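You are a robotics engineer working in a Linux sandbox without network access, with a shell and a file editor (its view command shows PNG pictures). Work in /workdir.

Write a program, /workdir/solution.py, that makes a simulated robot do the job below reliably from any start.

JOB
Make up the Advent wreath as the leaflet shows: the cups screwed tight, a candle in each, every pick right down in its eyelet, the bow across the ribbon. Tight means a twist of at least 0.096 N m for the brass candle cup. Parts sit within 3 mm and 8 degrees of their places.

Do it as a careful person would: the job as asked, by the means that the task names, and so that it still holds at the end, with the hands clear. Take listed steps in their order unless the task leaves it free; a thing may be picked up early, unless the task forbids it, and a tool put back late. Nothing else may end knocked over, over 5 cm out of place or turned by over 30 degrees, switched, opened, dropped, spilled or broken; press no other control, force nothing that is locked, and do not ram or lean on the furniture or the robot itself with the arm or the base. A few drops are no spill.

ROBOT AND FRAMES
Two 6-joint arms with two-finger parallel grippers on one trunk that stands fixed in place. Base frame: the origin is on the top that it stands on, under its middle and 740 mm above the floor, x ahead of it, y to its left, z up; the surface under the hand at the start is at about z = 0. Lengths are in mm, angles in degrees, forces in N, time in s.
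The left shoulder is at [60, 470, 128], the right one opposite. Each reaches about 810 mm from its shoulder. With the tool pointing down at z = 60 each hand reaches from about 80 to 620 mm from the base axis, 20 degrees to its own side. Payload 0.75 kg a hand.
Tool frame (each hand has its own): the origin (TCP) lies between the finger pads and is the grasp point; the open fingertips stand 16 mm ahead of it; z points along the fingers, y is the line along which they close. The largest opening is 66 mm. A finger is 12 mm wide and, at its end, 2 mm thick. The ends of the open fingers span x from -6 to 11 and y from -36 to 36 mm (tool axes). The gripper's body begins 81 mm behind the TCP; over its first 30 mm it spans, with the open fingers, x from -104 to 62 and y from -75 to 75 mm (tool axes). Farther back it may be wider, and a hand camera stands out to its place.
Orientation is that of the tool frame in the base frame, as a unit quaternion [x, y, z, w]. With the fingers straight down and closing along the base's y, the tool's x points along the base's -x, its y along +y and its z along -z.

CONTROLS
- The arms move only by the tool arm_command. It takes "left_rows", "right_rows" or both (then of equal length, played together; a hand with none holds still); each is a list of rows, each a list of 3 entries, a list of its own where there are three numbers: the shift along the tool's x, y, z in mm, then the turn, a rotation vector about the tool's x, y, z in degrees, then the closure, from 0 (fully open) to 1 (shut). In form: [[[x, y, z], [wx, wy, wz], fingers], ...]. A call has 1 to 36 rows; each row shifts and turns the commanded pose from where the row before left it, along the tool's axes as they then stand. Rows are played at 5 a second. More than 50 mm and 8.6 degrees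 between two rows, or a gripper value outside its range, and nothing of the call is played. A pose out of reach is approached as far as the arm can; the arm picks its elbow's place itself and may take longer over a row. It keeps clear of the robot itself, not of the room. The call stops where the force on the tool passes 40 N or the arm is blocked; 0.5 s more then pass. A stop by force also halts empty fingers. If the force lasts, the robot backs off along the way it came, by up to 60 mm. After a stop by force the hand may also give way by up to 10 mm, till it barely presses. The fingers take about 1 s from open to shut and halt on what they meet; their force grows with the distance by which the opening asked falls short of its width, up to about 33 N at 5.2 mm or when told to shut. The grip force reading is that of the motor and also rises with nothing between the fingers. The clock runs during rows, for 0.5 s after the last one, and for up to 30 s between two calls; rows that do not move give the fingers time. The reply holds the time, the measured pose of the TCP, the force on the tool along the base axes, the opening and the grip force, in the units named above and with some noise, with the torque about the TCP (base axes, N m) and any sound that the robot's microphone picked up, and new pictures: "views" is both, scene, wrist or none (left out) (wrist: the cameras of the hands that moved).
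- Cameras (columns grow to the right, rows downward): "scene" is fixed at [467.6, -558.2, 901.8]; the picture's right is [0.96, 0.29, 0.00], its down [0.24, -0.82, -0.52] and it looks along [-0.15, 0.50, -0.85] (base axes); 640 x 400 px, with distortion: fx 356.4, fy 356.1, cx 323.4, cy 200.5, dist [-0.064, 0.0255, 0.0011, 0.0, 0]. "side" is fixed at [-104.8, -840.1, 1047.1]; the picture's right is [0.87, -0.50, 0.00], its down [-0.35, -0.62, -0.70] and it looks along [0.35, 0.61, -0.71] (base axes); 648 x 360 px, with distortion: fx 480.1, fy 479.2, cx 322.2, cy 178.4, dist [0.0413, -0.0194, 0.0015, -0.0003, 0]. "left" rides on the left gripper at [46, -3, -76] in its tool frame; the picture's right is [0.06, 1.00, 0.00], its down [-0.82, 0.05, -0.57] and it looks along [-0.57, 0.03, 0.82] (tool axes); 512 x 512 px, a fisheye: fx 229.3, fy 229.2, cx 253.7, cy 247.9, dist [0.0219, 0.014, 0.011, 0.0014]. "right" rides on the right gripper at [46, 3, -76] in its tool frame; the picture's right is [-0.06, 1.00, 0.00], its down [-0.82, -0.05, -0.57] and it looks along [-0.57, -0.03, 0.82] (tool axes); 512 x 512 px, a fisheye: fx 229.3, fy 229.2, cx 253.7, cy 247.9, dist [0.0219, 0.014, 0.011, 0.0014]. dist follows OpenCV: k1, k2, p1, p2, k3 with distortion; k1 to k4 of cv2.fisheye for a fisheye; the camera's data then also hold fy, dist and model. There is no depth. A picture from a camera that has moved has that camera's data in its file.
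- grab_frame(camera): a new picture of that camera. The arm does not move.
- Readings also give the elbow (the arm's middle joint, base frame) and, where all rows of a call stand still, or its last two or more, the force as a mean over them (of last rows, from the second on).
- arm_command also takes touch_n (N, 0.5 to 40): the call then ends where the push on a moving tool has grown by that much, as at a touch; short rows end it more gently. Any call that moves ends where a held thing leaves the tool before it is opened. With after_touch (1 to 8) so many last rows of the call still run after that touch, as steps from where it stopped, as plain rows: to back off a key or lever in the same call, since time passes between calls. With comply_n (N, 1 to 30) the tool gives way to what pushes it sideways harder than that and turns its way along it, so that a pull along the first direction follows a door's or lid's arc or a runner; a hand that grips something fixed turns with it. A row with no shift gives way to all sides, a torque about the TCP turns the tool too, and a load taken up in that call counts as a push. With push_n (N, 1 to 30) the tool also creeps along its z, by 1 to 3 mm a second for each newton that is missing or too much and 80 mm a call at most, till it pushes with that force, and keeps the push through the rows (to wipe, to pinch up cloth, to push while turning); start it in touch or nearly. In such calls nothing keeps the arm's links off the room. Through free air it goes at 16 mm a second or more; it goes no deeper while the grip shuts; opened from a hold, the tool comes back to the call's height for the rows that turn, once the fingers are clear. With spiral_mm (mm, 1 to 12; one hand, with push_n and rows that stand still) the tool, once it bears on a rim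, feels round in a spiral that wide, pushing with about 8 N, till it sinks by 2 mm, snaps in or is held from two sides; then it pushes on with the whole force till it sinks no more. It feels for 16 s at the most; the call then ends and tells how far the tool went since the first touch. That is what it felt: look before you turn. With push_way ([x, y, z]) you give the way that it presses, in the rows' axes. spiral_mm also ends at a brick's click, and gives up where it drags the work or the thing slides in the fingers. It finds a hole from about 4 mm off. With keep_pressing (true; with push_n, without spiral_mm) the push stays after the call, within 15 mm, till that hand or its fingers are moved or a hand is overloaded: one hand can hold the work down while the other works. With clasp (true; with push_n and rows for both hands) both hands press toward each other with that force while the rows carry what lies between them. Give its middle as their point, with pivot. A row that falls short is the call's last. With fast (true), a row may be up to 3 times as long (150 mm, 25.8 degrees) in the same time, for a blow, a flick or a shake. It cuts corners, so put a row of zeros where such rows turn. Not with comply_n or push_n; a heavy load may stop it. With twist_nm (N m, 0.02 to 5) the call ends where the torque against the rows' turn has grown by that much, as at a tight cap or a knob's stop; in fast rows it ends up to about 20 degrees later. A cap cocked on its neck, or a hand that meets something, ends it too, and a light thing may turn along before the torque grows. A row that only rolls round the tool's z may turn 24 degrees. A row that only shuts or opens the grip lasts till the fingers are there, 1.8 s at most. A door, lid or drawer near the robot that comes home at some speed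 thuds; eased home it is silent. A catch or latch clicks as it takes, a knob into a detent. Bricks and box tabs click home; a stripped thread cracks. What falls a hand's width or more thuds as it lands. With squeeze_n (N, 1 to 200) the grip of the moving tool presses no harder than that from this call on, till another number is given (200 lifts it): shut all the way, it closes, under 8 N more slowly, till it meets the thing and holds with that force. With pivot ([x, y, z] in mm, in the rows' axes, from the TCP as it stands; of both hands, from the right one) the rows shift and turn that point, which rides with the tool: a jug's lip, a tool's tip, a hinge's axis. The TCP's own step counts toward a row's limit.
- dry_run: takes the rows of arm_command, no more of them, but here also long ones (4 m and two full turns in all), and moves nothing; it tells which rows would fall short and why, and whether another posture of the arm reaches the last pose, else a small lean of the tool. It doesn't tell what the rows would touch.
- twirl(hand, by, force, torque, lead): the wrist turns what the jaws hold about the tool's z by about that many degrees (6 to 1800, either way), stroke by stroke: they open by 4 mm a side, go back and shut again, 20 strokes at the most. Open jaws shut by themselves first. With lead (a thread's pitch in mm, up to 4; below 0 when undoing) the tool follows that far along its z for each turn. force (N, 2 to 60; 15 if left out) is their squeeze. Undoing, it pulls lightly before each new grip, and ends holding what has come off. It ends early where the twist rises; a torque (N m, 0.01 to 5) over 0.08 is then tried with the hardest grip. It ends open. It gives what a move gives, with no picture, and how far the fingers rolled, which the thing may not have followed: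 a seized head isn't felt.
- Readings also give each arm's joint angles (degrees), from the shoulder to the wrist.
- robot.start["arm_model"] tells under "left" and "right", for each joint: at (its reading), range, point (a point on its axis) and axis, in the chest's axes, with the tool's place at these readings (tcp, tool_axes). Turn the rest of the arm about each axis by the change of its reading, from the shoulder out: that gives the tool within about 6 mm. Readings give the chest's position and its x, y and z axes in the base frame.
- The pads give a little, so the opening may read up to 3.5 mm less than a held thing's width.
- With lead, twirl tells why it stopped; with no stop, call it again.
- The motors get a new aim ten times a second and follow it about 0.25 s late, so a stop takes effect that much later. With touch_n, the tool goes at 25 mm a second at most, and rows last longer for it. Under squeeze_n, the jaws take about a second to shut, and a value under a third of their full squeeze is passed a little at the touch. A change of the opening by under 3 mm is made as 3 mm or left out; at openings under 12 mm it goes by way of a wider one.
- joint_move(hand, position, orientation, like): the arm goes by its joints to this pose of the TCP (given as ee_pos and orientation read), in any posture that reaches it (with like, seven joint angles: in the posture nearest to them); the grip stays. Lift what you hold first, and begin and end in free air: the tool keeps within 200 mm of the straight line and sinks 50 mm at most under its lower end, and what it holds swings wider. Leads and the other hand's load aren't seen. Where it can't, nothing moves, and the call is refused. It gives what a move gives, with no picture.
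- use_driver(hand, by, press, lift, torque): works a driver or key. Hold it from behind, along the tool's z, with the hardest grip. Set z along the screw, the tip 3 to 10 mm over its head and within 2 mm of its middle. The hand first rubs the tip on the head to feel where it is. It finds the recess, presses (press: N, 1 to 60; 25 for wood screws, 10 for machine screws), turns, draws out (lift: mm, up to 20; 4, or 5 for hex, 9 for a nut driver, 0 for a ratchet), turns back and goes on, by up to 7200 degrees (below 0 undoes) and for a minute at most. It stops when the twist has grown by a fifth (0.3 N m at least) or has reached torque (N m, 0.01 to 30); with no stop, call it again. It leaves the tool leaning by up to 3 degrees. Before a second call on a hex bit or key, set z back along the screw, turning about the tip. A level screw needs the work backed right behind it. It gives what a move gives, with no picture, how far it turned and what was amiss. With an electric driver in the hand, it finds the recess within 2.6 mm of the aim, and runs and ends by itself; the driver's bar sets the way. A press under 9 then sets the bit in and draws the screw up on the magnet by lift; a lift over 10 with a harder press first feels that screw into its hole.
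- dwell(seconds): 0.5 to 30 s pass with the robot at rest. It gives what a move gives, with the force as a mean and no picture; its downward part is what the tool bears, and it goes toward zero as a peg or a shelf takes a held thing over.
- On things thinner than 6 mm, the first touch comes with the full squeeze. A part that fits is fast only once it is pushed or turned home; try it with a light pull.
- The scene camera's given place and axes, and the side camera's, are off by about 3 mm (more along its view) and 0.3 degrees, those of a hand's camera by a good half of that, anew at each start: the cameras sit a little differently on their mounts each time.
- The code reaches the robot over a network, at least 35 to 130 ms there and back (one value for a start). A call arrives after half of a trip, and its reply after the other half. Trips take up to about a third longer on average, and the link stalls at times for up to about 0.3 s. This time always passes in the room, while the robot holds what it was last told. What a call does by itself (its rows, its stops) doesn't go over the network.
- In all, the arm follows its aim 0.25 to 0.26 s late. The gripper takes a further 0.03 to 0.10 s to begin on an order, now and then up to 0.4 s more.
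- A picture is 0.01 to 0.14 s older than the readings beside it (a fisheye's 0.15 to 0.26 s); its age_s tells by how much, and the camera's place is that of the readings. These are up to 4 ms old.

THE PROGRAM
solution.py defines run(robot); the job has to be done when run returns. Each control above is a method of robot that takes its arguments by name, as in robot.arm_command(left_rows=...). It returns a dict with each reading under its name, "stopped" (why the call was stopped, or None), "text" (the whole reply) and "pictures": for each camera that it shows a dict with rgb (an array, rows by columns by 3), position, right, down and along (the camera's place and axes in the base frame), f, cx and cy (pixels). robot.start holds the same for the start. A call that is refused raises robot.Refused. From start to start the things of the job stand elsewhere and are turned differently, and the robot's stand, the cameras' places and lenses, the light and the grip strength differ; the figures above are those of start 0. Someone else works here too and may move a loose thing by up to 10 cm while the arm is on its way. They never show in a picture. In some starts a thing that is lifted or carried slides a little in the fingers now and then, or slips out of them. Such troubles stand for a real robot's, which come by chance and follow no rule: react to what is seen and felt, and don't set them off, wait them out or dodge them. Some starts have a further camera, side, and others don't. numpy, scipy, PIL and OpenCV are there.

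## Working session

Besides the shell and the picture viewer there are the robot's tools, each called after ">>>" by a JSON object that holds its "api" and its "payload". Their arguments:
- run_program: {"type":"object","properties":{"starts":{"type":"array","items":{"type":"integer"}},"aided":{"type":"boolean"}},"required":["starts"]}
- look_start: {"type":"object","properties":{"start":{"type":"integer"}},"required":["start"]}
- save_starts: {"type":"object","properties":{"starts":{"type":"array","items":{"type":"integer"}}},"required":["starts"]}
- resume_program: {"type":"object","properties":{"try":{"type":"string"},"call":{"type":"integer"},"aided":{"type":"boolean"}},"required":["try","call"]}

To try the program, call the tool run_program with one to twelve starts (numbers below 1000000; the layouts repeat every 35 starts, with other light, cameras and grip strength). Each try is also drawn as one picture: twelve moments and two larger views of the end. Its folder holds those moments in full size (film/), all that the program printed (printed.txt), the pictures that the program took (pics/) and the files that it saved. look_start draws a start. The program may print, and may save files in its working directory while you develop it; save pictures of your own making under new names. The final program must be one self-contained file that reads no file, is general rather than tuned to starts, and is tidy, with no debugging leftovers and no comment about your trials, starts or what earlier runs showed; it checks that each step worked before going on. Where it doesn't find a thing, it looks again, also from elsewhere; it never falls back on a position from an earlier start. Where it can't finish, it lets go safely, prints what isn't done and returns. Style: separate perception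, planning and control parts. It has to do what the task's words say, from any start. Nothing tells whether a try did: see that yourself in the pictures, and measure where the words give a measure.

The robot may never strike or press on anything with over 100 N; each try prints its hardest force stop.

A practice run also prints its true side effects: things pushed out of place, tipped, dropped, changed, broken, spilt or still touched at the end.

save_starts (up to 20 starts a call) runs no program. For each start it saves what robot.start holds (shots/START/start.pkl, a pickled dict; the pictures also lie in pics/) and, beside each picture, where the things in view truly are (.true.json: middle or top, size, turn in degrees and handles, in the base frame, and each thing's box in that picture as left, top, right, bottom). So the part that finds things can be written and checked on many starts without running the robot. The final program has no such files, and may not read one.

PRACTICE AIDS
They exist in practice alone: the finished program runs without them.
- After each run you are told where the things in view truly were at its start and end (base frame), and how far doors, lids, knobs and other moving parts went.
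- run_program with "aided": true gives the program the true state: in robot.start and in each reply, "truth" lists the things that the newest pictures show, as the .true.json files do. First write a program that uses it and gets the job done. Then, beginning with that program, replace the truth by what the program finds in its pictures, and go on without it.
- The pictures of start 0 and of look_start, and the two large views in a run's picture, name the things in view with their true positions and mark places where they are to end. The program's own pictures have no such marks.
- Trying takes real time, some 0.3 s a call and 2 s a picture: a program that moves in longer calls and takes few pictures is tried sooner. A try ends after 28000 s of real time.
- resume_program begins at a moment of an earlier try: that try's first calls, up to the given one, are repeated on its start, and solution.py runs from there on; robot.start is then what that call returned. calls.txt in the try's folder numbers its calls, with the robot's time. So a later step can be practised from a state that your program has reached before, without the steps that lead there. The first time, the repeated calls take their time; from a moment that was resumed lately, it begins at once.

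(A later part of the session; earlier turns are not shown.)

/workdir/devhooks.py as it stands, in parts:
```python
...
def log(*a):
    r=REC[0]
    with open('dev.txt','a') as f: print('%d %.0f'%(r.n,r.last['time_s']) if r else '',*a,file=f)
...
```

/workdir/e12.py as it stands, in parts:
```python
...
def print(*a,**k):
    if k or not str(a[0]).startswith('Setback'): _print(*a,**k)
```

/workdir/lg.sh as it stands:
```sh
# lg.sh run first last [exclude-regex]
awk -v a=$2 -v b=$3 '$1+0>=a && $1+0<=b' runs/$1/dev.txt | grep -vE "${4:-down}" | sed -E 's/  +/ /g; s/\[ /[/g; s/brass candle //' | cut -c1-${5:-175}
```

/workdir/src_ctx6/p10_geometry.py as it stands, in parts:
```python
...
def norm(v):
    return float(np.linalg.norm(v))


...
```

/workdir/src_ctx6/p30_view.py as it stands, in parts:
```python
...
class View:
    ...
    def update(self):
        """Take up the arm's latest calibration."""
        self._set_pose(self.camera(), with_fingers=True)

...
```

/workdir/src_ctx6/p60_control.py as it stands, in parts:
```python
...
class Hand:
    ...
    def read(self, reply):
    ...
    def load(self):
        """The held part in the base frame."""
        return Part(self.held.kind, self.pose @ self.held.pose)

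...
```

View /workdir/v/a.png

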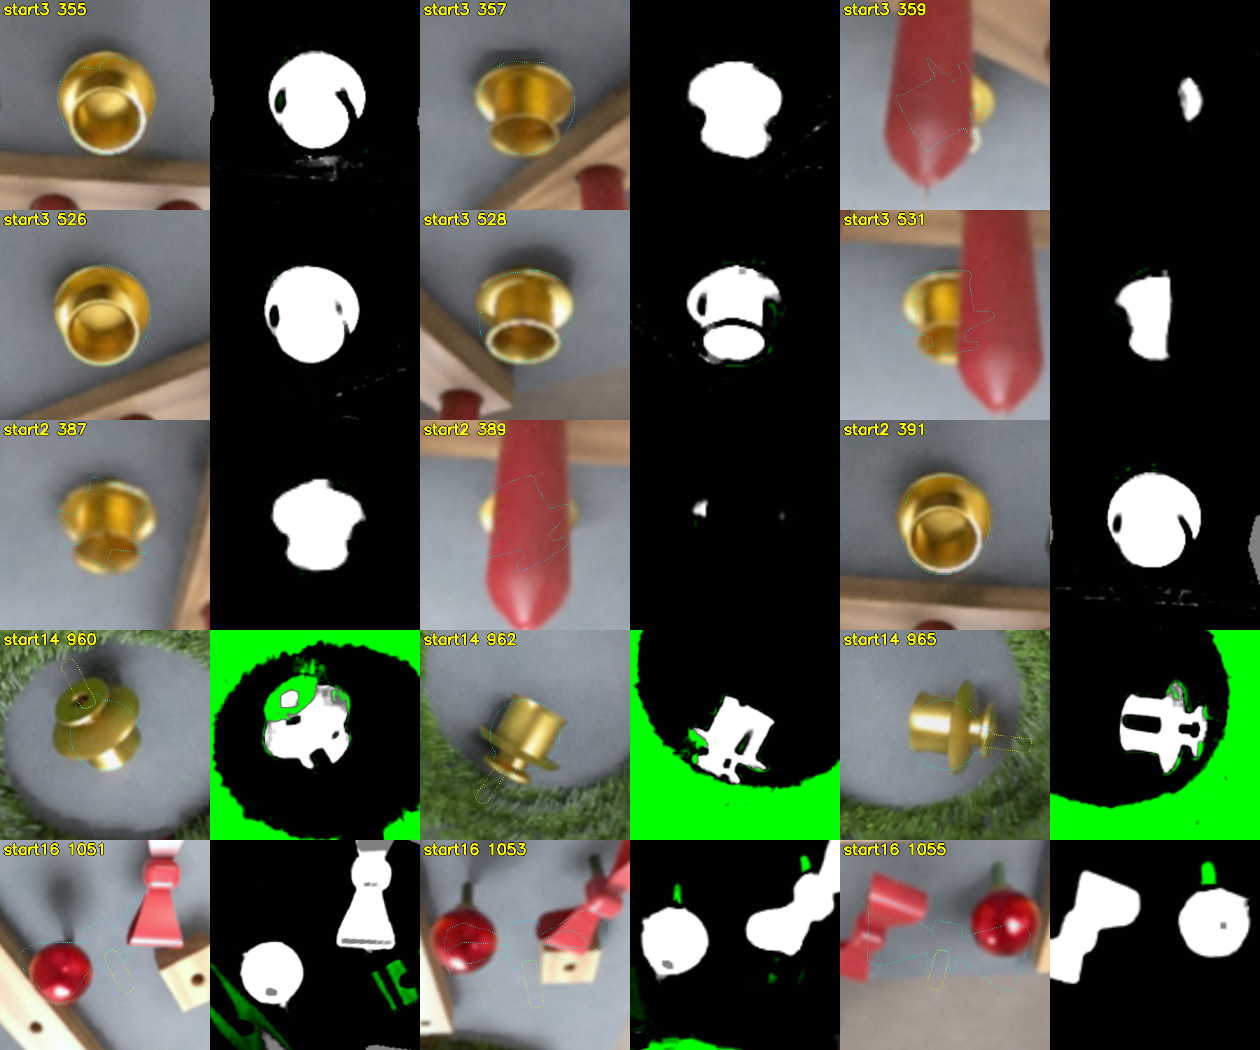

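```bash
cd /workdir && cat > mv.py <<'E'
# when did loose parts change (moved/toppled) without being in the hand?
import sys,glob,dev,numpy as np
for d in sorted(glob.glob('runs/%s_*'%sys.argv[1])):
    L=dev.load(d[5:]); known=[dict(t,n=0) for t in L[0][3]['truth']]; ev=[]
    for n,name,kw,e in L[1:]:
        for t in e.get('truth') or []:
            if t['name']=='fir ring': continue
            c=np.array(t['centre'])
            same=[k for k in known if k['name']==t['name']]
            if not same: known.append(dict(t,n=n)); continue
            k=min(same,key=lambda k:np.linalg.norm(c-k['centre']))
            inhand=any(np.linalg.norm(c-e[h+'_ee_pos'])<45 and e[h+'_grasp_force']>5 for h in('left','right'))
            if abs(t['tilt']-k['tilt'])>12 and not inhand and not k.get('held'):
                near=min((np.linalg.norm(np.array(k['centre'])-x[3][h+'_ee_pos']),x[0]) for x in L[k['n']:n+1] for h in('left','right'))
                ev.append(f"{t['name'][:9]} {k['n']}-{n} {np.int32(k['centre'])}T{k['tilt']}>{np.int32(c)}T{t['tilt']} near {near[0]:.0f}@{near[1]}")
            k.update(t,n=n,held=inhand)
    print(d[14:],*ev,sep='\n  ')
E
python mv.py 022; sh lg.sh 022_start1 678 718;  sh lg.sh 022_start12 235 273
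```

```text
0
  brass can 629-629 [ 289 -137   60]T0>[444 -24  64]T28 near 201@629
  brass can 629-629 [444 -24  64]T28>[ 421 -164   60]T0 near 21@629
  brass can 630-630 [ 289 -137   60]T0>[444 -24  64]T28 near 211@630
  brass can 630-630 [444 -24  64]T28>[ 421 -164   60]T0 near 66@630
  brass can 631-631 [ 289 -137   60]T0>[444 -24  64]T28 near 211@631
  brass can 631-631 [444 -24  64]T28>[ 421 -164   60]T0 near 66@631
  brass can 632-632 [ 289 -137   60]T0>[444 -24  64]T28 near 290@632
  brass can 632-632 [444 -24  64]T28>[ 421 -164   60]T0 near 415@632
  brass can 633-633 [ 289 -137   60]T0>[444 -24  64]T28 near 290@633
  brass can 633-633 [444 -24  64]T28>[ 421 -164   60]T0 near 415@633
  brass can 634-634 [ 289 -137   60]T0>[444 -24  64]T28 near 221@634
  brass can 634-634 [444 -24  64]T28>[ 421 -164   60]T0 near 82@634
  brass can 635-635 [ 289 -137   60]T0>[444 -24  64]T28 near 221@635
  brass can 635-635 [444 -24  64]T28>[ 421 -164   60]T0 near 82@635
  brass can 636-636 [ 289 -137   60]T0>[444 -24  64]T28 near 171@636
  brass can 636-636 [444 -24  64]T28>[ 421 -164   60]T0 near 56@636
  brass can 637-637 [ 289 -137   60]T0>[444 -24  64]T28 near 171@637
  brass can 637-637 [444 -24  64]T28>[ 421 -164   60]T0 near 56@637
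  brass can 638-638 [ 289 -137   60]T0>[444 -24  64]T28 near 244@638
  brass can 638-638 [444 -24  64]T28>[ 421 -164   60]T0 near 63@638
  brass can 639-639 [ 289 -137   60]T0>[444 -24  64]T28 near 244@639
  brass can 639-639 [444 -24  64]T28>[ 421 -164   60]T0 near 63@639
  brass can 640-640 [ 289 -137   60]T0>[444 -24  64]T28 near 244@640
  brass can 640-640 [444 -24  64]T28>[ 421 -164   60]T0 near 63@640
  brass can 641-641 [ 289 -137   60]T0>[444 -24  64]T28 near 244@641
  brass can 641-641 [444 -24  64]T28>[ 421 -164   60]T0 near 63@641
  brass can 642-642 [ 289 -137   60]T0>[444 -24  64]T28 near 244@642
  brass can 642-642 [444 -24  64]T28>[ 421 -164   60]T0 near 63@642
  brass can 643-643 [ 289 -137   60]T0>[444 -24  64]T28 near 244@643
  brass can 643-643 [444 -24  64]T28>[ 421 -164   60]T0 near 63@643
  brass can 644-644 [ 289 -137   60]T0>[444 -24  64]T28 near 244@644
  brass can 644-644 [444 -24  64]T28>[ 421 -164   60]T0 near 63@644
  brass can 645-645 [ 289 -137   60]T0>[444 -24  64]T28 near 244@645
  brass can 645-645 [444 -24  64]T28>[ 421 -164   60]T0 near 63@645
  brass can 646-646 [ 289 -137   60]T0>[444 -24  64]T28 near 244@646
  brass can 646-646 [444 -24  64]T28>[ 421 -164   60]T0 near 63@646
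  brass can 647-647 [ 289 -137   60]T0>[444 -24  64]T28 near 292@647
  brass can 647-647 [444 -24  64]T28>[ 421 -164   60]T0 near 415@647
  brass can 648-648 [ 289 -137   60]T0>[444 -24  64]T28 near 292@648
  brass can 648-648 [444 -24  64]T28>[ 421 -164   60]T0 near 415@648
  brass can 649-649 [ 289 -137   60]T0>[444 -24  64]T28 near 227@649
  brass can 649-649 [444 -24  64]T28>[ 421 -164   60]T0 near 208@649
  brass can 650-650 [ 289 -137   60]T0>[444 -24  64]T28 near 227@650
  brass can 650-650 [444 -24  64]T28>[ 421 -164   60]T0 near 208@650
  brass can 651-651 [ 289 -137   60]T0>[444 -24  64]T28 near 292@651
  brass can 651-651 [444 -24  64]T28>[ 421 -164   60]T0 near 415@651
  brass can 652-652 [ 289 -137   60]T0>[444 -24  64]T28 near 292@652
  brass can 652-652 [444 -24  64]T28>[ 421 -164   60]T0 near 415@652
  brass can 653-653 [ 289 -137   60]T0>[444 -24  64]T28 near 292@653
  brass can 653-653 [444 -24  64]T28>[ 421 -164   60]T0 near 415@653
  brass can 654-654 [ 289 -137   60]T0>[444 -24  64]T28 near 292@654
  brass can 654-654 [444 -24  64]T28>[ 421 -164   60]T0 near 415@654
  brass can 655-655 [ 289 -137   60]T0>[444 -24  64]T28 near 292@655
  brass can 655-655 [444 -24  64]T28>[ 421 -164   60]T0 near 412@655
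  brass can 656-656 [ 289 -137   60]T0>[444 -24  64]T28 near 292@656
  brass can 656-656 [444 -24  64]T28>[ 421 -164   60]T0 near 412@656
  brass can 657-657 [ 289 -137   60]T0>[444 -24  64]T28 near 292@657
  brass can 657-657 [444 -24  64]T28>[ 421 -164   60]T0 near 232@657
  brass can 658-658 [ 289 -137   60]T0>[444 -24  64]T28 near 292@658
  brass can 658-658 [444 -24  64]T28>[ 421 -164   60]T0 near 232@658
  brass can 659-659 [ 289 -137   60]T0>[444 -24  64]T28 near 228@659
  brass can 659-659 [444 -24  64]T28>[ 421 -164   60]T0 near 263@659
  brass can 660-660 [ 289 -137   60]T0>[444 -24  64]T28 near 228@660
  brass can 660-660 [444 -24  64]T28>[ 421 -164   60]T0 near 263@660
  brass can 661-661 [ 289 -137   60]T0>[444 -24  64]T28 near 292@661
  brass can 661-661 [444 -24  64]T28>[ 421 -164   60]T0 near 316@661
  brass can 662-662 [ 289 -137   60]T0>[444 -24  64]T28 near 292@662
  brass can 662-662 [444 -24  64]T28>[ 421 -164   60]T0 near 316@662
  brass can 663-663 [ 289 -137   60]T0>[444 -24  64]T28 near 292@663
  brass can 663-663 [444 -24  64]T28>[ 421 -164   60]T0 near 415@663
  brass can 664-664 [ 289 -137   60]T0>[444 -24  64]T28 near 292@664
  brass can 664-664 [444 -24  64]T28>[ 421 -164   60]T0 near 415@664
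  brass can 665-665 [ 289 -137   60]T0>[444 -24  64]T28 near 292@665
  brass can 665-665 [444 -24  64]T28>[ 421 -164   60]T0 near 415@665
  brass can 666-666 [ 289 -137   60]T0>[444 -24  64]T28 near 305@666
  brass can 666-666 [444 -24  64]T28>[ 421 -164   60]T0 near 428@666
  brass can 667-667 [ 289 -137   60]T0>[444 -24  64]T28 near 305@667
  brass can 667-667 [444 -24  64]T28>[ 421 -164   60]T0 near 428@667
  brass can 668-668 [ 289 -137   60]T0>[444 -24  64]T28 near 307@668
  brass can 668-668 [444 -24  64]T28>[ 421 -164   60]T0 near 376@668
  brass can 669-669 [ 289 -137   60]T0>[444 -24  64]T28 near 307@669
  brass can 669-669 [444 -24  64]T28>[ 421 -164   60]T0 near 376@669
  brass can 670-670 [ 289 -137   60]T0>[444 -24  64]T28 near 351@670
  brass can 670-670 [444 -24  64]T28>[ 421 -164   60]T0 near 358@670
  brass can 671-671 [ 289 -137   60]T0>[444 -24  64]T28 near 351@671
  brass can 671-671 [444 -24  64]T28>[ 421 -164   60]T0 near 358@671
  brass can 672-672 [ 289 -137   60]T0>[444 -24  64]T28 near 194@672
  brass can 672-672 [444 -24  64]T28>[ 421 -164   60]T0 near 178@672
  brass can 673-673 [ 289 -137   60]T0>[444 -24  64]T28 near 194@673
  brass can 673-673 [444 -24  64]T28>[ 421 -164   60]T0 near 178@673
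  brass can 674-674 [ 289 -137   60]T0>[444 -24  64]T28 near 212@674
  brass can 674-674 [444 -24  64]T28>[ 421 -164   60]T0 near 267@674
  brass can 675-675 [ 289 -137   60]T0>[444 -24  64]T28 near 212@675
  brass can 675-675 [444 -24  64]T28>[ 421 -164   60]T0 near 267@675
  brass can 676-676 [ 289 -137   60]T0>[444 -24  64]T28 near 169@676
  brass can 676-676 [444 -24  64]T28>[ 421 -164   60]T0 near 286@676
  brass can 677-677 [ 289 -137   60]T0>[444 -24  64]T28 near 169@677
  brass can 677-677 [444 -24  64]T28>[ 421 -164   60]T0 near 286@677
  brass can 678-678 [ 289 -137   60]T0>[444 -24  64]T28 near 215@678
  brass can 678-678 [444 -24  64]T28>[ 421 -164   60]T0 near 374@678
  brass can 679-679 [ 289 -137   60]T0>[444 -24  64]T28 near 215@679
  brass can 679-679 [444 -24  64]T28>[ 421 -164   60]T0 near 374@679
  brass can 680-680 [ 289 -137   60]T0>[444 -24  64]T28 near 215@680
  brass can 680-680 [444 -24  64]T28>[ 421 -164   60]T0 near 374@680
  brass can 681-681 [ 289 -137   60]T0>[444 -24  64]T28 near 126@681
  brass can 681-681 [444 -24  64]T28>[ 421 -164   60]T0 near 70@681
  brass can 682-682 [ 289 -137   60]T0>[444 -24  64]T28 near 126@682
  brass can 682-682 [444 -24  64]T28>[ 421 -164   60]T0 near 70@682
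  brass can 683-683 [ 289 -137   60]T0>[444 -24  64]T28 near 225@683
  brass can 683-683 [444 -24  64]T28>[ 421 -164   60]T0 near 79@683
  brass can 684-684 [ 289 -137   60]T0>[444 -24  64]T28 near 225@684
  brass can 684-684 [444 -24  64]T28>[ 421 -164   60]T0 near 79@684
  brass can 685-685 [ 289 -137   60]T0>[444 -24  64]T28 near 178@685
  brass can 685-685 [444 -24  64]T28>[ 421 -164   60]T0 near 104@685
  brass can 686-686 [ 289 -137   60]T0>[444 -24  64]T28 near 178@686
  brass can 686-686 [444 -24  64]T28>[ 421 -164   60]T0 near 104@686
  brass can 687-687 [ 289 -137   60]T0>[444 -24  64]T28 near 179@687
  brass can 687-687 [444 -24  64]T28>[ 421 -164   60]T0 near 102@687
  brass can 688-688 [ 289 -137   60]T0>[444 -24  64]T28 near 191@688
  brass can 688-688 [444 -24  64]T28>[ 421 -164   60]T0 near 61@688
  brass can 689-689 [ 289 -137   60]T0>[444 -24  64]T28 near 191@689
  brass can 689-689 [444 -24  64]T28>[ 421 -164   60]T0 near 61@689
  brass can 690-690 [ 289 -137   60]T0>[444 -24  64]T28 near 192@690
  brass can 690-690 [444 -24  64]T28>[ 421 -164   60]T0 near 45@690
  brass can 691-691 [ 289 -137   60]T0>[444 -24  64]T28 near 191@691
  brass can 691-691 [444 -24  64]T28>[ 421 -164   60]T0 near 28@691
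  brass can 692-692 [ 289 -137   60]T0>[444 -24  64]T28 near 191@692
  brass can 692-692 [444 -24  64]T28>[ 421 -164   60]T0 near 18@692
  red baubl 1856-1857 [ 380 -202   54]T1>[ 386 -243   72]T21 near 145@1856
  pine cone 1856-1857 [ 429 -207   60]T1>[ 425 -270   86]T21 near 120@1856
  gold baub 1856-1857 [ 502 -146   57]T1>[ 538 -207  124]T21 near 125@1856
  red baubl 1856-1857 [397 -20  54]T1>[474 -89 119]T21 near 203@1856
  pine cone 1856-1857 [445 -24  60]T1>[ 513 -116  133]T21 near 187@1856
  stiff bow 1856-1857 [ 318 -105   45]T1>[ 375 -128   75]T19 near 202@1856
  brass can 1856-1857 [ 339 -174   62]T1>[ 361 -201   78]T19 near 163@1856
  brass can 1856-1857 [ 473 -187   65]T1>[ 537 -159  138]T19 near 108@1856
  red baubl 1858-1859 [ 386 -243   72]T21>[ 371 -210   69]T5 near 146@1858
  pine cone 1858-1859 [ 425 -270   86]T21>[ 418 -223   75]T5 near 121@1858
  gold baub 1858-1859 [ 515 -249  111]T21>[ 514 -130   62]T5 near 97@1859
  red baubl 1858-1859 [475 -89 119]T21>[420 -34  54]T5 near 111@1859
  pine cone 1858-1859 [ 513 -116  133]T21>[467 -47  60]T5 near 84@1859
  stiff bow 1858-1859 [ 375 -128   75]T19>[ 327 -104   53]T5 near 161@1859
  brass can 1858-1859 [ 472 -272  104]T19>[ 337 -175   75]T5 near 108@1858
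  brass can 1858-1859 [ 537 -159  138]T19>[502 -82  66]T5 near 68@1859
  advent ca 1889-1889 [ 477 -249  128]T5>[ 404 -156   23]T90 near 60@1889
  advent ca 1889-1890 [ 404 -156   23]T90>[ 344 -255  130]T7 near 106@1889
  advent ca 1890-1890 [ 478 -262  127]T7>[ 409 -187   23]T90 near 73@1890
  advent ca 1890-1891 [ 409 -187   23]T90>[ 344 -255  130]T7 near 109@1890
  advent ca 1891-1891 [ 478 -262  127]T7>[ 409 -187   23]T90 near 73@1891
  advent ca 1891-1892 [ 409 -187   23]T90>[ 348 -267  131]T6 near 109@1891
  advent ca 1892-1892 [ 482 -266  127]T6>[ 409 -187   23]T90 near 78@1892
  advent ca 1892-1893 [ 409 -187   23]T90>[ 349 -267  131]T7 near 109@1892
  advent ca 1893-1893 [ 483 -264  126]T7>[ 409 -187   23]T90 near 74@1893
  advent ca 1893-1894 [ 409 -187   23]T90>[ 349 -267  131]T7 near 119@1894
  advent ca 1894-1894 [ 483 -264  126]T7>[ 409 -187   23]T90 near 74@1894
  advent ca 1894-1895 [ 409 -187   23]T90>[ 349 -267  131]T7 near 119@1894
  advent ca 1895-1895 [ 483 -264  126]T7>[ 409 -187   23]T90 near 71@1895
  advent ca 1895-1896 [ 409 -187   23]T90>[ 349 -267  131]T7 near 199@1895
  advent ca 1896-1896 [ 483 -264  126]T7>[ 409 -187   23]T90 near 71@1896
  advent ca 1896-1897 [ 409 -187   23]T90>[ 349 -267  131]T7 near 157@1897
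  advent ca 1897-1897 [ 483 -264  126]T7>[ 409 -187   23]T90 near 103@1897
  advent ca 1897-1898 [ 409 -187   23]T90>[ 349 -267  131]T7 near 122@1898
  advent ca 1898-1898 [ 483 -264  126]T7>[ 409 -187   23]T90 near 106@1898
  advent ca 1898-1899 [ 409 -187   23]T90>[ 349 -267  131]T7 near 122@1898
  advent ca 1899-1899 [ 483 -264  126]T7>[ 409 -187   23]T90 near 106@1899
  advent ca 1899-1900 [ 409 -187   23]T90>[ 349 -267  131]T7 near 122@1899
  advent ca 1900-1900 [ 483 -264  126]T7>[ 409 -187   23]T90 near 106@1900
  advent ca 1900-1901 [ 409 -187   23]T90>[ 349 -267  131]T7 near 122@1900
  advent ca 1901-1901 [ 483 -264  126]T7>[ 409 -187   23]T90 near 106@1901
  advent ca 1901-1902 [ 409 -187   23]T90>[ 349 -267  131]T7 near 122@1901
  advent ca 1902-1902 [ 483 -264  126]T7>[ 409 -187   23]T90 near 106@1902
  advent ca 1902-1903 [ 409 -187   23]T90>[ 349 -267  131]T7 near 122@1902
  advent ca 1903-1903 [ 483 -264  126]T7>[ 409 -187   23]T90 near 106@1903
  advent ca 1903-1904 [ 409 -187   23]T90>[ 349 -267  131]T7 near 121@1904
  advent ca 1904-1904 [ 483 -264  126]T7>[ 409 -187   23]T90 near 105@1904
  advent ca 1904-1905 [ 409 -187   23]T90>[ 349 -267  131]T7 near 121@1904
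  advent ca 1905-1905 [ 483 -264  126]T7>[ 409 -187   23]T90 near 105@1905
  advent ca 1905-1906 [ 409 -187   23]T90>[ 349 -267  131]T7 near 122@1905
  advent ca 1906-1906 [ 483 -264  126]T7>[ 409 -187   23]T90 near 105@1906
  advent ca 1906-1907 [ 409 -187   23]T90>[ 349 -267  131]T7 near 122@1906
  advent ca 1907-1907 [ 483 -264  126]T7>[ 409 -187   23]T90 near 243@1907
  advent ca 1907-1908 [ 409 -187   23]T90>[ 349 -267  131]T7 near 300@1907
  advent ca 1908-1908 [ 483 -264  126]T7>[ 409 -187   23]T90 near 243@1908
  advent ca 1908-1909 [ 409 -187   23]T90>[ 349 -267  131]T7 near 300@1908
  advent ca 1909-1909 [ 483 -264  126]T7>[ 409 -187   23]T90 near 243@1909
  advent ca 1909-1910 [ 409 -187   23]T90>[ 349 -267  131]T7 near 300@1909
  advent ca 1910-1910 [ 483 -264  126]T7>[ 409 -187   23]T90 near 243@1910
  advent ca 1910-1911 [ 409 -187   23]T90>[ 349 -267  131]T7 near 300@1910
  advent ca 1911-1911 [ 483 -264  126]T7>[ 409 -187   23]T90 near 243@1911
  advent ca 1911-1912 [ 409 -187   23]T90>[ 349 -267  131]T7 near 300@1911
  advent ca 1912-1912 [ 483 -264  126]T7>[ 409 -187   23]T90 near 243@1912
  advent ca 1912-1913 [ 409 -187   23]T90>[ 349 -267  131]T7 near 300@1913
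  advent ca 1913-1913 [ 483 -264  126]T7>[ 409 -187   23]T90 near 242@1913
  advent ca 1913-1914 [ 409 -187   23]T90>[ 349 -267  131]T7 near 300@1914
  advent ca 1914-1914 [ 483 -264  126]T7>[ 409 -187   23]T90 near 242@1914
  advent ca 1914-1915 [ 409 -187   23]T90>[ 349 -267  131]T7 near 300@1914
  advent ca 1915-1915 [ 483 -264  126]T7>[ 409 -187   23]T90 near 242@1915
  advent ca 1915-1916 [ 409 -187   23]T90>[ 349 -267  131]T7 near 300@1915
  advent ca 1916-1916 [ 483 -264  126]T7>[ 409 -187   23]T90 near 242@1916
1
  brass can 707-707 [420  32  60]T0>[287 -93  64]T30 near 182@707
  brass can 707-708 [287 -93  64]T30>[ 422 -103   60]T0 near 14@707
  brass can 708-708 [420  32  60]T0>[287 -93  64]T30 near 181@708
  brass can 708-709 [287 -93  64]T30>[ 422 -103   60]T0 near 54@708
  brass can 709-709 [420  32  60]T0>[287 -93  64]T30 near 181@709
  brass can 709-710 [287 -93  64]T30>[ 422 -103   60]T0 near 54@709
  brass can 710-710 [420  32  60]T0>[287 -93  64]T30 near 419@710
  brass can 710-711 [287 -93  64]T30>[ 422 -103   60]T0 near 335@710
  brass can 711-711 [420  32  60]T0>[287 -93  64]T30 near 419@711
  brass can 711-712 [287 -93  64]T30>[ 422 -103   60]T0 near 54@712
  brass can 712-712 [420  32  60]T0>[287 -93  64]T30 near 206@712
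  brass can 712-713 [287 -93  64]T30>[ 422 -103   60]T0 near 54@712
  brass can 713-713 [420  32  60]T0>[287 -93  64]T30 near 206@713
  brass can 713-714 [287 -93  64]T30>[ 422 -103   60]T0 near 54@713
< truncated lines 216-5454 >
  pine cone 1842-1842 [ 359 -104   57]T0>[383  78  61]T112 near 87@1842
  pine cone 1842-1843 [383  78  61]T112>[ 359 -104   57]T0 near 174@1842
  pine cone 1843-1843 [ 359 -104   57]T0>[383  78  61]T112 near 121@1843
  pine cone 1843-1844 [383  78  61]T112>[ 359 -104   57]T0 near 175@1844
  pine cone 1844-1844 [ 359 -104   57]T0>[383  78  61]T112 near 121@1844
  pine cone 1844-1845 [383  78  61]T112>[ 359 -104   57]T0 near 174@1845
  pine cone 1845-1845 [ 359 -104   57]T0>[383  78  61]T112 near 119@1845
  pine cone 1845-1846 [383  78  61]T112>[ 359 -104   57]T0 near 174@1845
  pine cone 1846-1846 [ 359 -104   57]T0>[383  78  61]T112 near 332@1846
  pine cone 1846-1847 [383  78  61]T112>[ 359 -104   57]T0 near 273@1846
  pine cone 1847-1847 [ 359 -104   57]T0>[383  78  61]T112 near 332@1847
  pine cone 1847-1848 [383  78  61]T112>[ 359 -104   57]T0 near 193@1848
  pine cone 1848-1848 [ 359 -104   57]T0>[383  78  61]T112 near 332@1848
  pine cone 1848-1849 [383  78  61]T112>[ 359 -104   57]T0 near 193@1848
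  pine cone 1849-1849 [ 359 -104   57]T0>[383  78  61]T112 near 332@1849
  pine cone 1849-1850 [383  78  61]T112>[ 359 -104   57]T0 near 183@1850
  pine cone 1850-1850 [ 359 -104   57]T0>[383  78  61]T112 near 332@1850
  pine cone 1850-1851 [383  78  61]T112>[ 359 -104   57]T0 near 183@1850
  pine cone 1851-1851 [ 359 -104   57]T0>[383  78  61]T112 near 332@1851
  pine cone 1851-1852 [383  78  61]T112>[ 359 -104   57]T0 near 183@1851
  pine cone 1852-1852 [ 359 -104   57]T0>[383  78  61]T112 near 332@1852
  pine cone 1852-1853 [383  78  61]T112>[ 359 -104   57]T0 near 183@1852
  pine cone 1853-1853 [ 359 -104   57]T0>[383  78  61]T112 near 332@1853
  pine cone 1853-1854 [383  78  61]T112>[ 359 -104   57]T0 near 235@1854
  pine cone 1854-1854 [ 359 -104   57]T0>[383  78  61]T112 near 332@1854
  pine cone 1854-1855 [383  78  61]T112>[ 359 -104   57]T0 near 231@1855
  pine cone 1855-1855 [ 359 -104   57]T0>[383  78  61]T112 near 332@1855
  pine cone 1855-1856 [383  78  61]T112>[ 359 -104   57]T0 near 226@1856
  pine cone 1856-1856 [ 359 -104   57]T0>[383  78  61]T112 near 332@1856
  pine cone 1856-1857 [383  78  61]T112>[ 359 -104   57]T0 near 225@1857
  pine cone 1857-1857 [ 359 -104   57]T0>[383  78  61]T112 near 332@1857
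  pine cone 1857-1858 [383  78  61]T112>[ 359 -104   57]T0 near 225@1857
  pine cone 1858-1858 [ 359 -104   57]T0>[383  78  61]T112 near 332@1858
  pine cone 1858-1859 [383  78  61]T112>[ 359 -104   57]T0 near 225@1858
  pine cone 1859-1859 [ 359 -104   57]T0>[383  78  61]T112 near 332@1859
  pine cone 1859-1860 [383  78  61]T112>[ 359 -104   57]T0 near 229@1859
  pine cone 1860-1860 [ 359 -104   57]T0>[383  78  61]T112 near 332@1860
  pine cone 1860-1861 [383  78  61]T112>[ 359 -104   57]T0 near 125@1861
  pine cone 1861-1861 [ 359 -104   57]T0>[383  78  61]T112 near 194@1861
  pine cone 1861-1862 [383  78  61]T112>[ 359 -104   57]T0 near 125@1861
  pine cone 1862-1862 [ 359 -104   57]T0>[383  78  61]T112 near 194@1862
  pine cone 1862-1863 [383  78  61]T112>[ 359 -104   57]T0 near 125@1862
  pine cone 1863-1863 [ 359 -104   57]T0>[383  78  61]T112 near 190@1863
  pine cone 1863-1864 [383  78  61]T112>[ 359 -104   57]T0 near 130@1863
  pine cone 1864-1864 [ 359 -104   57]T0>[383  78  61]T112 near 190@1864
  pine cone 1864-1865 [383  78  61]T112>[ 359 -104   57]T0 near 123@1865
  pine cone 1865-1865 [ 359 -104   57]T0>[383  78  61]T112 near 205@1865
  pine cone 1865-1866 [383  78  61]T112>[ 359 -104   57]T0 near 115@1866
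  pine cone 1866-1866 [ 359 -104   57]T0>[383  78  61]T112 near 199@1866
  pine cone 1866-1867 [383  78  61]T112>[ 359 -104   57]T0 near 109@1867
  pine cone 1867-1867 [ 359 -104   57]T0>[383  78  61]T112 near 195@1867
  pine cone 1867-1868 [383  78  61]T112>[ 359 -104   57]T0 near 107@1868
  pine cone 1868-1868 [ 359 -104   57]T0>[383  78  61]T112 near 192@1868
  pine cone 1868-1869 [383  78  61]T112>[ 359 -104   57]T0 near 104@1869
  pine cone 1869-1869 [ 359 -104   57]T0>[383  78  61]T112 near 190@1869
  pine cone 1869-1870 [383  78  61]T112>[ 359 -104   57]T0 near 101@1870
  pine cone 1870-1870 [ 359 -104   57]T0>[383  78  61]T112 near 190@1870
  pine cone 1870-1871 [383  78  61]T112>[ 359 -104   57]T0 near 99@1871
  pine cone 1871-1871 [ 359 -104   57]T0>[383  78  61]T112 near 188@1871
  pine cone 1871-1872 [383  78  61]T112>[ 359 -104   57]T0 near 99@1872
  pine cone 1872-1872 [ 359 -104   57]T0>[383  78  61]T112 near 187@1872
  pine cone 1872-1873 [383  78  61]T112>[ 359 -104   57]T0 near 95@1873
  pine cone 1873-1873 [ 359 -104   57]T0>[383  78  61]T112 near 185@1873
  pine cone 1873-1874 [383  78  61]T112>[ 359 -104   57]T0 near 93@1874
  pine cone 1874-1874 [ 359 -104   57]T0>[383  78  61]T112 near 185@1874
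  pine cone 1874-1875 [383  78  61]T112>[ 359 -104   57]T0 near 90@1875
  pine cone 1875-1875 [ 359 -104   57]T0>[383  78  61]T112 near 183@1875
  pine cone 1875-1876 [383  78  61]T112>[ 359 -104   57]T0 near 87@1876
  pine cone 1876-1876 [ 359 -104   57]T0>[383  78  61]T112 near 181@1876
  pine cone 1876-1877 [383  78  61]T112>[ 359 -104   57]T0 near 86@1877
  pine cone 1877-1877 [ 359 -104   57]T0>[383  78  61]T112 near 181@1877
  pine cone 1877-1878 [383  78  61]T112>[ 359 -104   57]T0 near 86@1877
  pine cone 1878-1878 [ 359 -104   57]T0>[383  78  61]T112 near 181@1878
  pine cone 1878-1879 [383  78  61]T112>[ 359 -104   57]T0 near 86@1878
  pine cone 1879-1879 [ 359 -104   57]T0>[383  78  61]T112 near 181@1879
  pine cone 1879-1880 [383  78  61]T112>[ 359 -104   57]T0 near 86@1880
  pine cone 1880-1880 [ 359 -104   57]T0>[383  78  61]T112 near 181@1880
  pine cone 1880-1881 [383  78  61]T112>[ 359 -104   57]T0 near 85@1881
  pine cone 1881-1881 [ 359 -104   57]T0>[383  78  61]T112 near 181@1881
  pine cone 1881-1882 [383  78  61]T112>[ 359 -104   57]T0 near 85@1881
  pine cone 1882-1882 [ 359 -104   57]T0>[383  78  61]T112 near 181@1882
  pine cone 1882-1883 [383  78  61]T112>[ 359 -104   57]T0 near 84@1883
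  pine cone 1883-1883 [ 359 -104   57]T0>[383  78  61]T112 near 181@1883
  pine cone 1883-1884 [383  78  61]T112>[ 359 -104   57]T0 near 84@1883
  pine cone 1884-1884 [ 359 -104   57]T0>[383  78  61]T112 near 181@1884
  pine cone 1884-1885 [383  78  61]T112>[ 359 -104   57]T0 near 85@1884
  pine cone 1885-1885 [ 359 -104   57]T0>[383  78  61]T112 near 208@1885
  pine cone 1885-1886 [383  78  61]T112>[ 359 -104   57]T0 near 112@1885
  pine cone 1886-1886 [ 359 -104   57]T0>[383  78  61]T112 near 208@1886
  pine cone 1886-1887 [383  78  61]T112>[ 359 -104   57]T0 near 111@1887
  pine cone 1887-1887 [ 359 -104   57]T0>[383  78  61]T112 near 208@1887
  pine cone 1887-1888 [383  78  61]T112>[ 359 -104   57]T0 near 111@1887
  pine cone 1888-1888 [ 359 -104   57]T0>[383  78  61]T112 near 332@1888
  pine cone 1888-1889 [383  78  61]T112>[ 359 -104   57]T0 near 331@1888
  pine cone 1889-1889 [ 359 -104   57]T0>[383  78  61]T112 near 332@1889
  pine cone 1889-1890 [383  78  61]T112>[ 359 -104   57]T0 near 325@1890
  pine cone 1890-1890 [ 359 -104   57]T0>[383  78  61]T112 near 332@1890
  pine cone 1890-1891 [383  78  61]T112>[ 359 -104   57]T0 near 325@1890
  pine cone 1891-1891 [ 359 -104   57]T0>[383  78  61]T112 near 332@1891
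  pine cone 1891-1892 [383  78  61]T112>[ 359 -104   57]T0 near 246@1892
  pine cone 1892-1892 [ 359 -104   57]T0>[383  78  61]T112 near 332@1892
  pine cone 1892-1893 [383  78  61]T112>[ 359 -104   57]T0 near 229@1893
  pine cone 1893-1893 [ 359 -104   57]T0>[383  78  61]T112 near 332@1893
  pine cone 1893-1894 [383  78  61]T112>[ 359 -104   57]T0 near 229@1893
  pine cone 1894-1894 [ 359 -104   57]T0>[383  78  61]T112 near 332@1894
  pine cone 1894-1895 [383  78  61]T112>[ 359 -104   57]T0 near 228@1895
  pine cone 1895-1895 [ 359 -104   57]T0>[383  78  61]T112 near 332@1895
  pine cone 1895-1896 [383  78  61]T112>[ 359 -104   57]T0 near 228@1895
  pine cone 1896-1896 [ 359 -104   57]T0>[383  78  61]T112 near 332@1896
  pine cone 1896-1897 [383  78  61]T112>[ 359 -104   57]T0 near 296@1896
  pine cone 1897-1897 [ 359 -104   57]T0>[383  78  61]T112 near 332@1897
  pine cone 1897-1898 [383  78  61]T112>[ 359 -104   57]T0 near 288@1898
  pine cone 1898-1898 [ 359 -104   57]T0>[383  78  61]T112 near 332@1898
  pine cone 1898-1899 [383  78  61]T112>[ 359 -104   57]T0 near 284@1899
  pine cone 1899-1899 [ 359 -104   57]T0>[383  78  61]T112 near 332@1899
  pine cone 1899-1900 [383  78  61]T112>[ 359 -104   57]T0 near 281@1900
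  pine cone 1900-1900 [ 359 -104   57]T0>[383  78  61]T112 near 332@1900
  pine cone 1900-1901 [383  78  61]T112>[ 359 -104   57]T0 near 281@1900
  pine cone 1901-1901 [ 359 -104   57]T0>[383  78  61]T112 near 332@1901
  pine cone 1901-1902 [383  78  61]T112>[ 359 -104   57]T0 near 281@1901
  pine cone 1902-1902 [ 359 -104   57]T0>[383  78  61]T112 near 332@1902
  pine cone 1902-1903 [383  78  61]T112>[ 359 -104   57]T0 near 285@1902
  pine cone 1903-1903 [ 359 -104   57]T0>[383  78  61]T112 near 332@1903
  pine cone 1903-1904 [383  78  61]T112>[ 359 -104   57]T0 near 148@1904
  pine cone 1904-1904 [ 359 -104   57]T0>[383  78  61]T112 near 193@1904
  pine cone 1904-1905 [383  78  61]T112>[ 359 -104   57]T0 near 147@1905
  pine cone 1905-1905 [ 359 -104   57]T0>[383  78  61]T112 near 193@1905
  pine cone 1905-1906 [383  78  61]T112>[ 359 -104   57]T0 near 147@1905
  pine cone 1906-1906 [ 359 -104   57]T0>[383  78  61]T112 near 205@1906
  pine cone 1906-1907 [383  78  61]T112>[ 359 -104   57]T0 near 153@1906
  pine cone 1907-1907 [ 359 -104   57]T0>[383  78  61]T112 near 205@1907
  pine cone 1907-1908 [383  78  61]T112>[ 359 -104   57]T0 near 153@1907
  pine cone 1908-1908 [ 359 -104   57]T0>[383  78  61]T112 near 227@1908
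  pine cone 1908-1909 [383  78  61]T112>[ 359 -104   57]T0 near 148@1909
  pine cone 1909-1909 [ 359 -104   57]T0>[383  78  61]T112 near 221@1909
  pine cone 1909-1910 [383  78  61]T112>[ 359 -104   57]T0 near 147@1910
  pine cone 1910-1910 [ 359 -104   57]T0>[383  78  61]T112 near 219@1910
  pine cone 1910-1911 [383  78  61]T112>[ 359 -104   57]T0 near 145@1911
  pine cone 1911-1911 [ 359 -104   57]T0>[383  78  61]T112 near 218@1911
  pine cone 1911-1912 [383  78  61]T112>[ 359 -104   57]T0 near 141@1912
  pine cone 1912-1912 [ 359 -104   57]T0>[383  78  61]T112 near 216@1912
  pine cone 1912-1913 [383  78  61]T112>[ 359 -104   57]T0 near 139@1913
  pine cone 1913-1913 [ 359 -104   57]T0>[383  78  61]T112 near 214@1913
  pine cone 1913-1914 [383  78  61]T112>[ 359 -104   57]T0 near 137@1914
  pine cone 1914-1914 [ 359 -104   57]T0>[383  78  61]T112 near 212@1914
  pine cone 1914-1915 [383  78  61]T112>[ 359 -104   57]T0 near 136@1915
  pine cone 1915-1915 [ 359 -104   57]T0>[383  78  61]T112 near 211@1915
  pine cone 1915-1916 [383  78  61]T112>[ 359 -104   57]T0 near 134@1916
  pine cone 1916-1916 [ 359 -104   57]T0>[383  78  61]T112 near 210@1916
  pine cone 1916-1917 [383  78  61]T112>[ 359 -104   57]T0 near 132@1917
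  pine cone 1917-1917 [ 359 -104   57]T0>[383  78  61]T112 near 208@1917
  pine cone 1917-1918 [383  78  61]T112>[ 359 -104   57]T0 near 129@1918
  pine cone 1918-1918 [ 359 -104   57]T0>[383  78  61]T112 near 207@1918
  pine cone 1918-1919 [383  78  61]T112>[ 359 -104   57]T0 near 127@1919
  pine cone 1919-1919 [ 359 -104   57]T0>[383  78  61]T112 near 205@1919
  pine cone 1919-1920 [383  78  61]T112>[ 359 -104   57]T0 near 127@1920
  pine cone 1920-1920 [ 359 -104   57]T0>[383  78  61]T112 near 204@1920
  pine cone 1920-1921 [383  78  61]T112>[ 359 -104   57]T0 near 127@1921
  pine cone 1921-1921 [ 359 -104   57]T0>[383  78  61]T112 near 204@1921
  pine cone 1921-1922 [383  78  61]T112>[ 359 -104   57]T0 near 127@1922
  pine cone 1922-1922 [ 359 -104   57]T0>[383  78  61]T112 near 204@1922
  pine cone 1922-1923 [383  78  61]T112>[ 359 -104   57]T0 near 127@1922
  pine cone 1923-1923 [ 359 -104   57]T0>[383  78  61]T112 near 204@1923
  pine cone 1923-1924 [383  78  61]T112>[ 359 -104   57]T0 near 127@1923
  pine cone 1924-1924 [ 359 -104   57]T0>[383  78  61]T112 near 205@1924
  pine cone 1924-1925 [383  78  61]T112>[ 359 -104   57]T0 near 127@1924
  pine cone 1925-1925 [ 359 -104   57]T0>[383  78  61]T112 near 205@1925
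  pine cone 1925-1926 [383  78  61]T112>[ 359 -104   57]T0 near 127@1925
  pine cone 1926-1926 [ 359 -104   57]T0>[383  78  61]T112 near 205@1926
  pine cone 1926-1927 [383  78  61]T112>[ 359 -104   57]T0 near 128@1926
  pine cone 1927-1927 [ 359 -104   57]T0>[383  78  61]T112 near 205@1927
  pine cone 1927-1928 [383  78  61]T112>[ 359 -104   57]T0 near 128@1927
  pine cone 1928-1928 [ 359 -104   57]T0>[383  78  61]T112 near 244@1928
  pine cone 1928-1929 [383  78  61]T112>[ 359 -104   57]T0 near 163@1928
  pine cone 1929-1929 [ 359 -104   57]T0>[383  78  61]T112 near 244@1929
678 1107 closed l [224.7 312.1 44.8] F [0.4 -0.3 2. ] op 27.1 21.9 
682 1116 held moved [-1.3 0.1 -0.9 -0. -0.1 0. ] tip [10.6 0.1 30.2] op 27.1
682 1116 held cup [4.1 0.1 15.6] T156 q0.93
684 1118 seat 3 [3, 4, 5, 10] [298.4 -107.8 45.6] ring [365.3 -40.3 270.3]
692 1127 poke -1 [-0.8 5.7 3.8] end [-0.1 -1.2] [0.8 -1.1 0.4] 27.1
693 1128 TRUE cup [293.0, -101.0, 72.0] yaw 94.0 tilt 1 [55.0, 88.0] [([354.0, -34.0, 32.0], 1.0)]
703 1138 poke 0 [-2.3 -0.2 -0.8] end [0.5 -1.9] [-1. 0.8 9.1] 27.1
704 1139 TRUE cup [288.0, -101.0, 68.0] yaw 94.0 tilt 1 [51.0, 84.0] [([354.0, -34.0, 32.0], 1.0)]
705 1140 TRUE cup [288.0, -102.0, 68.0] yaw 94.0 tilt 0 [51.0, 84.0] [([354.0, -34.0, 32.0], 1.0)]
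709 1146 done cup [297.5 -102.2 56.3] T7 q0.95
709 1146 seated? [-0.9 5.5 -7.7] [-1.2 6.4 -6.6] askew 0
709 1146 TRUE cup [287.0, -93.0, 64.0] yaw 98.0 tilt 30 [39.0, 89.0] [([354.0, -34.0, 32.0], 1.0)]
718 1171 done cup [296.7 -93.1 62.3] T3 q0.65
718 1171 seated? [-1.8 14.6 -1.7] [-1.8 14.6 -1.7] askew 0
718 1171 TRUE cup [287.0, -93.0, 64.0] yaw 98.0 tilt 30 [39.0, 89.0] [([354.0, -34.0, 32.0], 1.0)]
718 1171 TROUBLE the cup does not sit right
239 437 poke 0 [-2.2 0.3 2.6] end [-0.6 -0.7] [0.6 -0.6 0.7] 27.0
240 438 TRUE cup [449.0, -135.0, 69.0] yaw -49.0 tilt 1 [53.0, 85.0] [([389.0, -69.0, 32.0], -92.0)]
248 447 poke 1 [-1.3 0. 3.8] end [0.5 -0.7] [2. -4.7 -0.9] 27.0
249 447 TRUE cup [450.0, -136.0, 70.0] yaw -50.0 tilt 1 [54.0, 87.0] [([389.0, -69.0, 32.0], -92.0)]
258 457 poke 2 [-2.8 -0.1 0.8] end [0. 0.] [1.4 -0.6 3.2] 27.0
259 457 TRUE cup [449.0, -134.0, 67.0] yaw -49.0 tilt 1 [51.0, 84.0] [([389.0, -69.0, 32.0], -92.0)]
260 458 TRUE cup [449.0, -134.0, 67.0] yaw -49.0 tilt 1 [51.0, 84.0] [([389.0, -69.0, 32.0], -92.0)]
264 463 done cup [444.2 -129. 63.5] T15 q0.93
264 463 seated? [-6.3 10.2 -0.5] [-3.3 5.4 -3.8] askew 0
264 463 TRUE cup [445.0, -128.0, 64.0] yaw -47.0 tilt 28 [38.0, 89.0] [([389.0, -69.0, 32.0], -92.0)]
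273 487 done cup [443.3 -127.6 64.6] T25 q0.81
273 487 seated? [-7.2 11.6 0.6] [-7.2 11.6 0.6] askew 0
273 487 TRUE cup [445.0, -128.0, 64.0] yaw -47.0 tilt 28 [38.0, 89.0] [([389.0, -69.0, 32.0], -92.0)]
273 487 TROUBLE the cup does not sit right
```

```bash
cd /workdir && rm mv.py
cat > pk2.py <<'E'
import sys,re,glob,numpy as np,pickle,dev
num=lambda s:np.array([float(x) for x in re.findall(r'-?\d+\.?\d*',s)])
P=[]
for d in sorted(glob.glob('runs/%s_*'%sys.argv[1])):
    L=open(d+'/dev.txt').read().split('\n'); log=dev.load(d[5:])
    for i,l in enumerate(L):
        if '=====' in l: kind=l.split('===== ')[1].rsplit(' ',1)[0]
        if ' down ' in l and 'poke' in L[i+1]:
            n=int(l.split()[0]); g=num(l.split('down')[1]).reshape(-1,3); t=re.match(r'.*TRUE .*? \[(.*?)\] yaw \S+ tilt (\d+) \[(.*?)\]',L[i+2])
            h='left' if 'left_rows' in log[n][2] else 'right'
            F=np.array([log[k][3][h+'_force'] for k in range(n-len(g)+1,n+2)])
            P.append(dict(run=d[14:],n=n,kind=kind,g=g,F=F,touch=int(L[i+1].split()[3]),miss=num(L[i+1].split('[')[1])[:3],foot=num(t[3])[0] if t else np.nan,tilt=int(t[2]) if t else -1,h=h))
pickle.dump(P,open('/tmp/pk.pkl','wb'))
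for kind in dict.fromkeys(p['kind'] for p in P):
    Q=[p for p in P if p['kind']==kind]; v,c=np.unique([p['foot'] for p in Q],return_counts=True)
    print(kind,len(Q),' '.join('%.0f:%d'%x for x in zip(v,c)))
E
python pk2.py 022 | head; python - <<'E' | head -24
import pickle,numpy as np
np.set_printoptions(precision=1,suppress=True,linewidth=200)
P=pickle.load(open('/tmp/pk.pkl','rb'))
f=lambda a:' '.join('%.1f'%x for x in a); f0=lambda a:' '.join('%.0f'%x for x in a)
for lo,hi,k in((53,99,7),(51,51,5),(40,49,5)):
    for p in [p for p in P if p['kind']=='cup' and lo<=p['foot']<=hi][::3][:k]: print(p['run'],p['n'],p['foot'],'z',f(p['g'][:,2]),'| F',f0(p['F'][:,2]))
E
```

```text
cup 125 46:3 47:31 48:2 49:12 50:27 51:33 52:5 53:3 54:3 55:2 56:2 60:1 66:1
pine cone 74 24:1 25:1 26:15 28:1 36:1 37:1 38:5 39:3 40:6 41:5 42:11 43:11 44:3 45:1 48:3 49:3 50:1 51:1 52:1
gold bauble 71 25:2 26:12 27:1 28:1 31:1 34:1 35:3 36:3 37:2 38:5 39:6 40:8 41:11 42:10 43:3 44:2
red bauble 26 26:13 27:1 28:1 29:1 40:2 41:6 43:1 48:1
bow 21 25:5 26:2 33:1 34:1 35:1 40:2 41:6 42:1 43:2
candle 53 56:3 57:28 60:2 71:1 73:2 74:2 75:2 76:4 77:3 78:2 79:1 84:1 85:1 89:1
0 615 56.0 z 7.4 7.5 5.1 | F 0 0 0 0
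1 139 55.0 z 9.2 8.5 3.7 4.2 | F -1 -0 0 -0 -0
12 248 54.0 z 10.0 3.7 2.7 3.8 | F 0 0 -1 -1 0
7 572 54.0 z 7.6 5.0 4.6 3.8 | F 0 1 0 1 0
0 93 51.0 z 2.2 2.4 | F -0 3 3
1 130 51.0 z 12.4 12.3 8.1 4.7 1.3 0.7 0.8 | F 0 0 1 0 -0 3 2 2
1 703 51.0 z 10.6 5.9 3.0 0.1 -0.7 -0.8 | F 1 1 1 1 4 9 8
12 258 51.0 z 7.6 6.4 4.3 0.7 0.8 | F 0 0 1 2 3 3
12 872 51.0 z 9.4 5.8 2.6 0.5 0.7 0.5 | F -0 2 1 3 11 12 11
0 391 47.0 z 6.9 4.6 2.1 -0.3 -1.2 -2.6 -5.4 -5.4 | F 1 0 1 1 3 3 3 8 8
1 306 47.0 z 7.4 2.5 0.6 -0.8 -2.7 -3.5 | F 1 -0 1 2 3 9 10
1 522 49.0 z 6.2 3.5 2.2 0.7 0.6 | F 1 0 2 3 12 7
1 551 49.0 z 7.2 4.4 1.8 1.0 0.8 | F 1 1 1 5 11 9
12 99 47.0 z 5.7 5.3 2.1 -1.5 -1.6 -3.5 -4.4 | F 0 0 0 1 0 0 1 2
```

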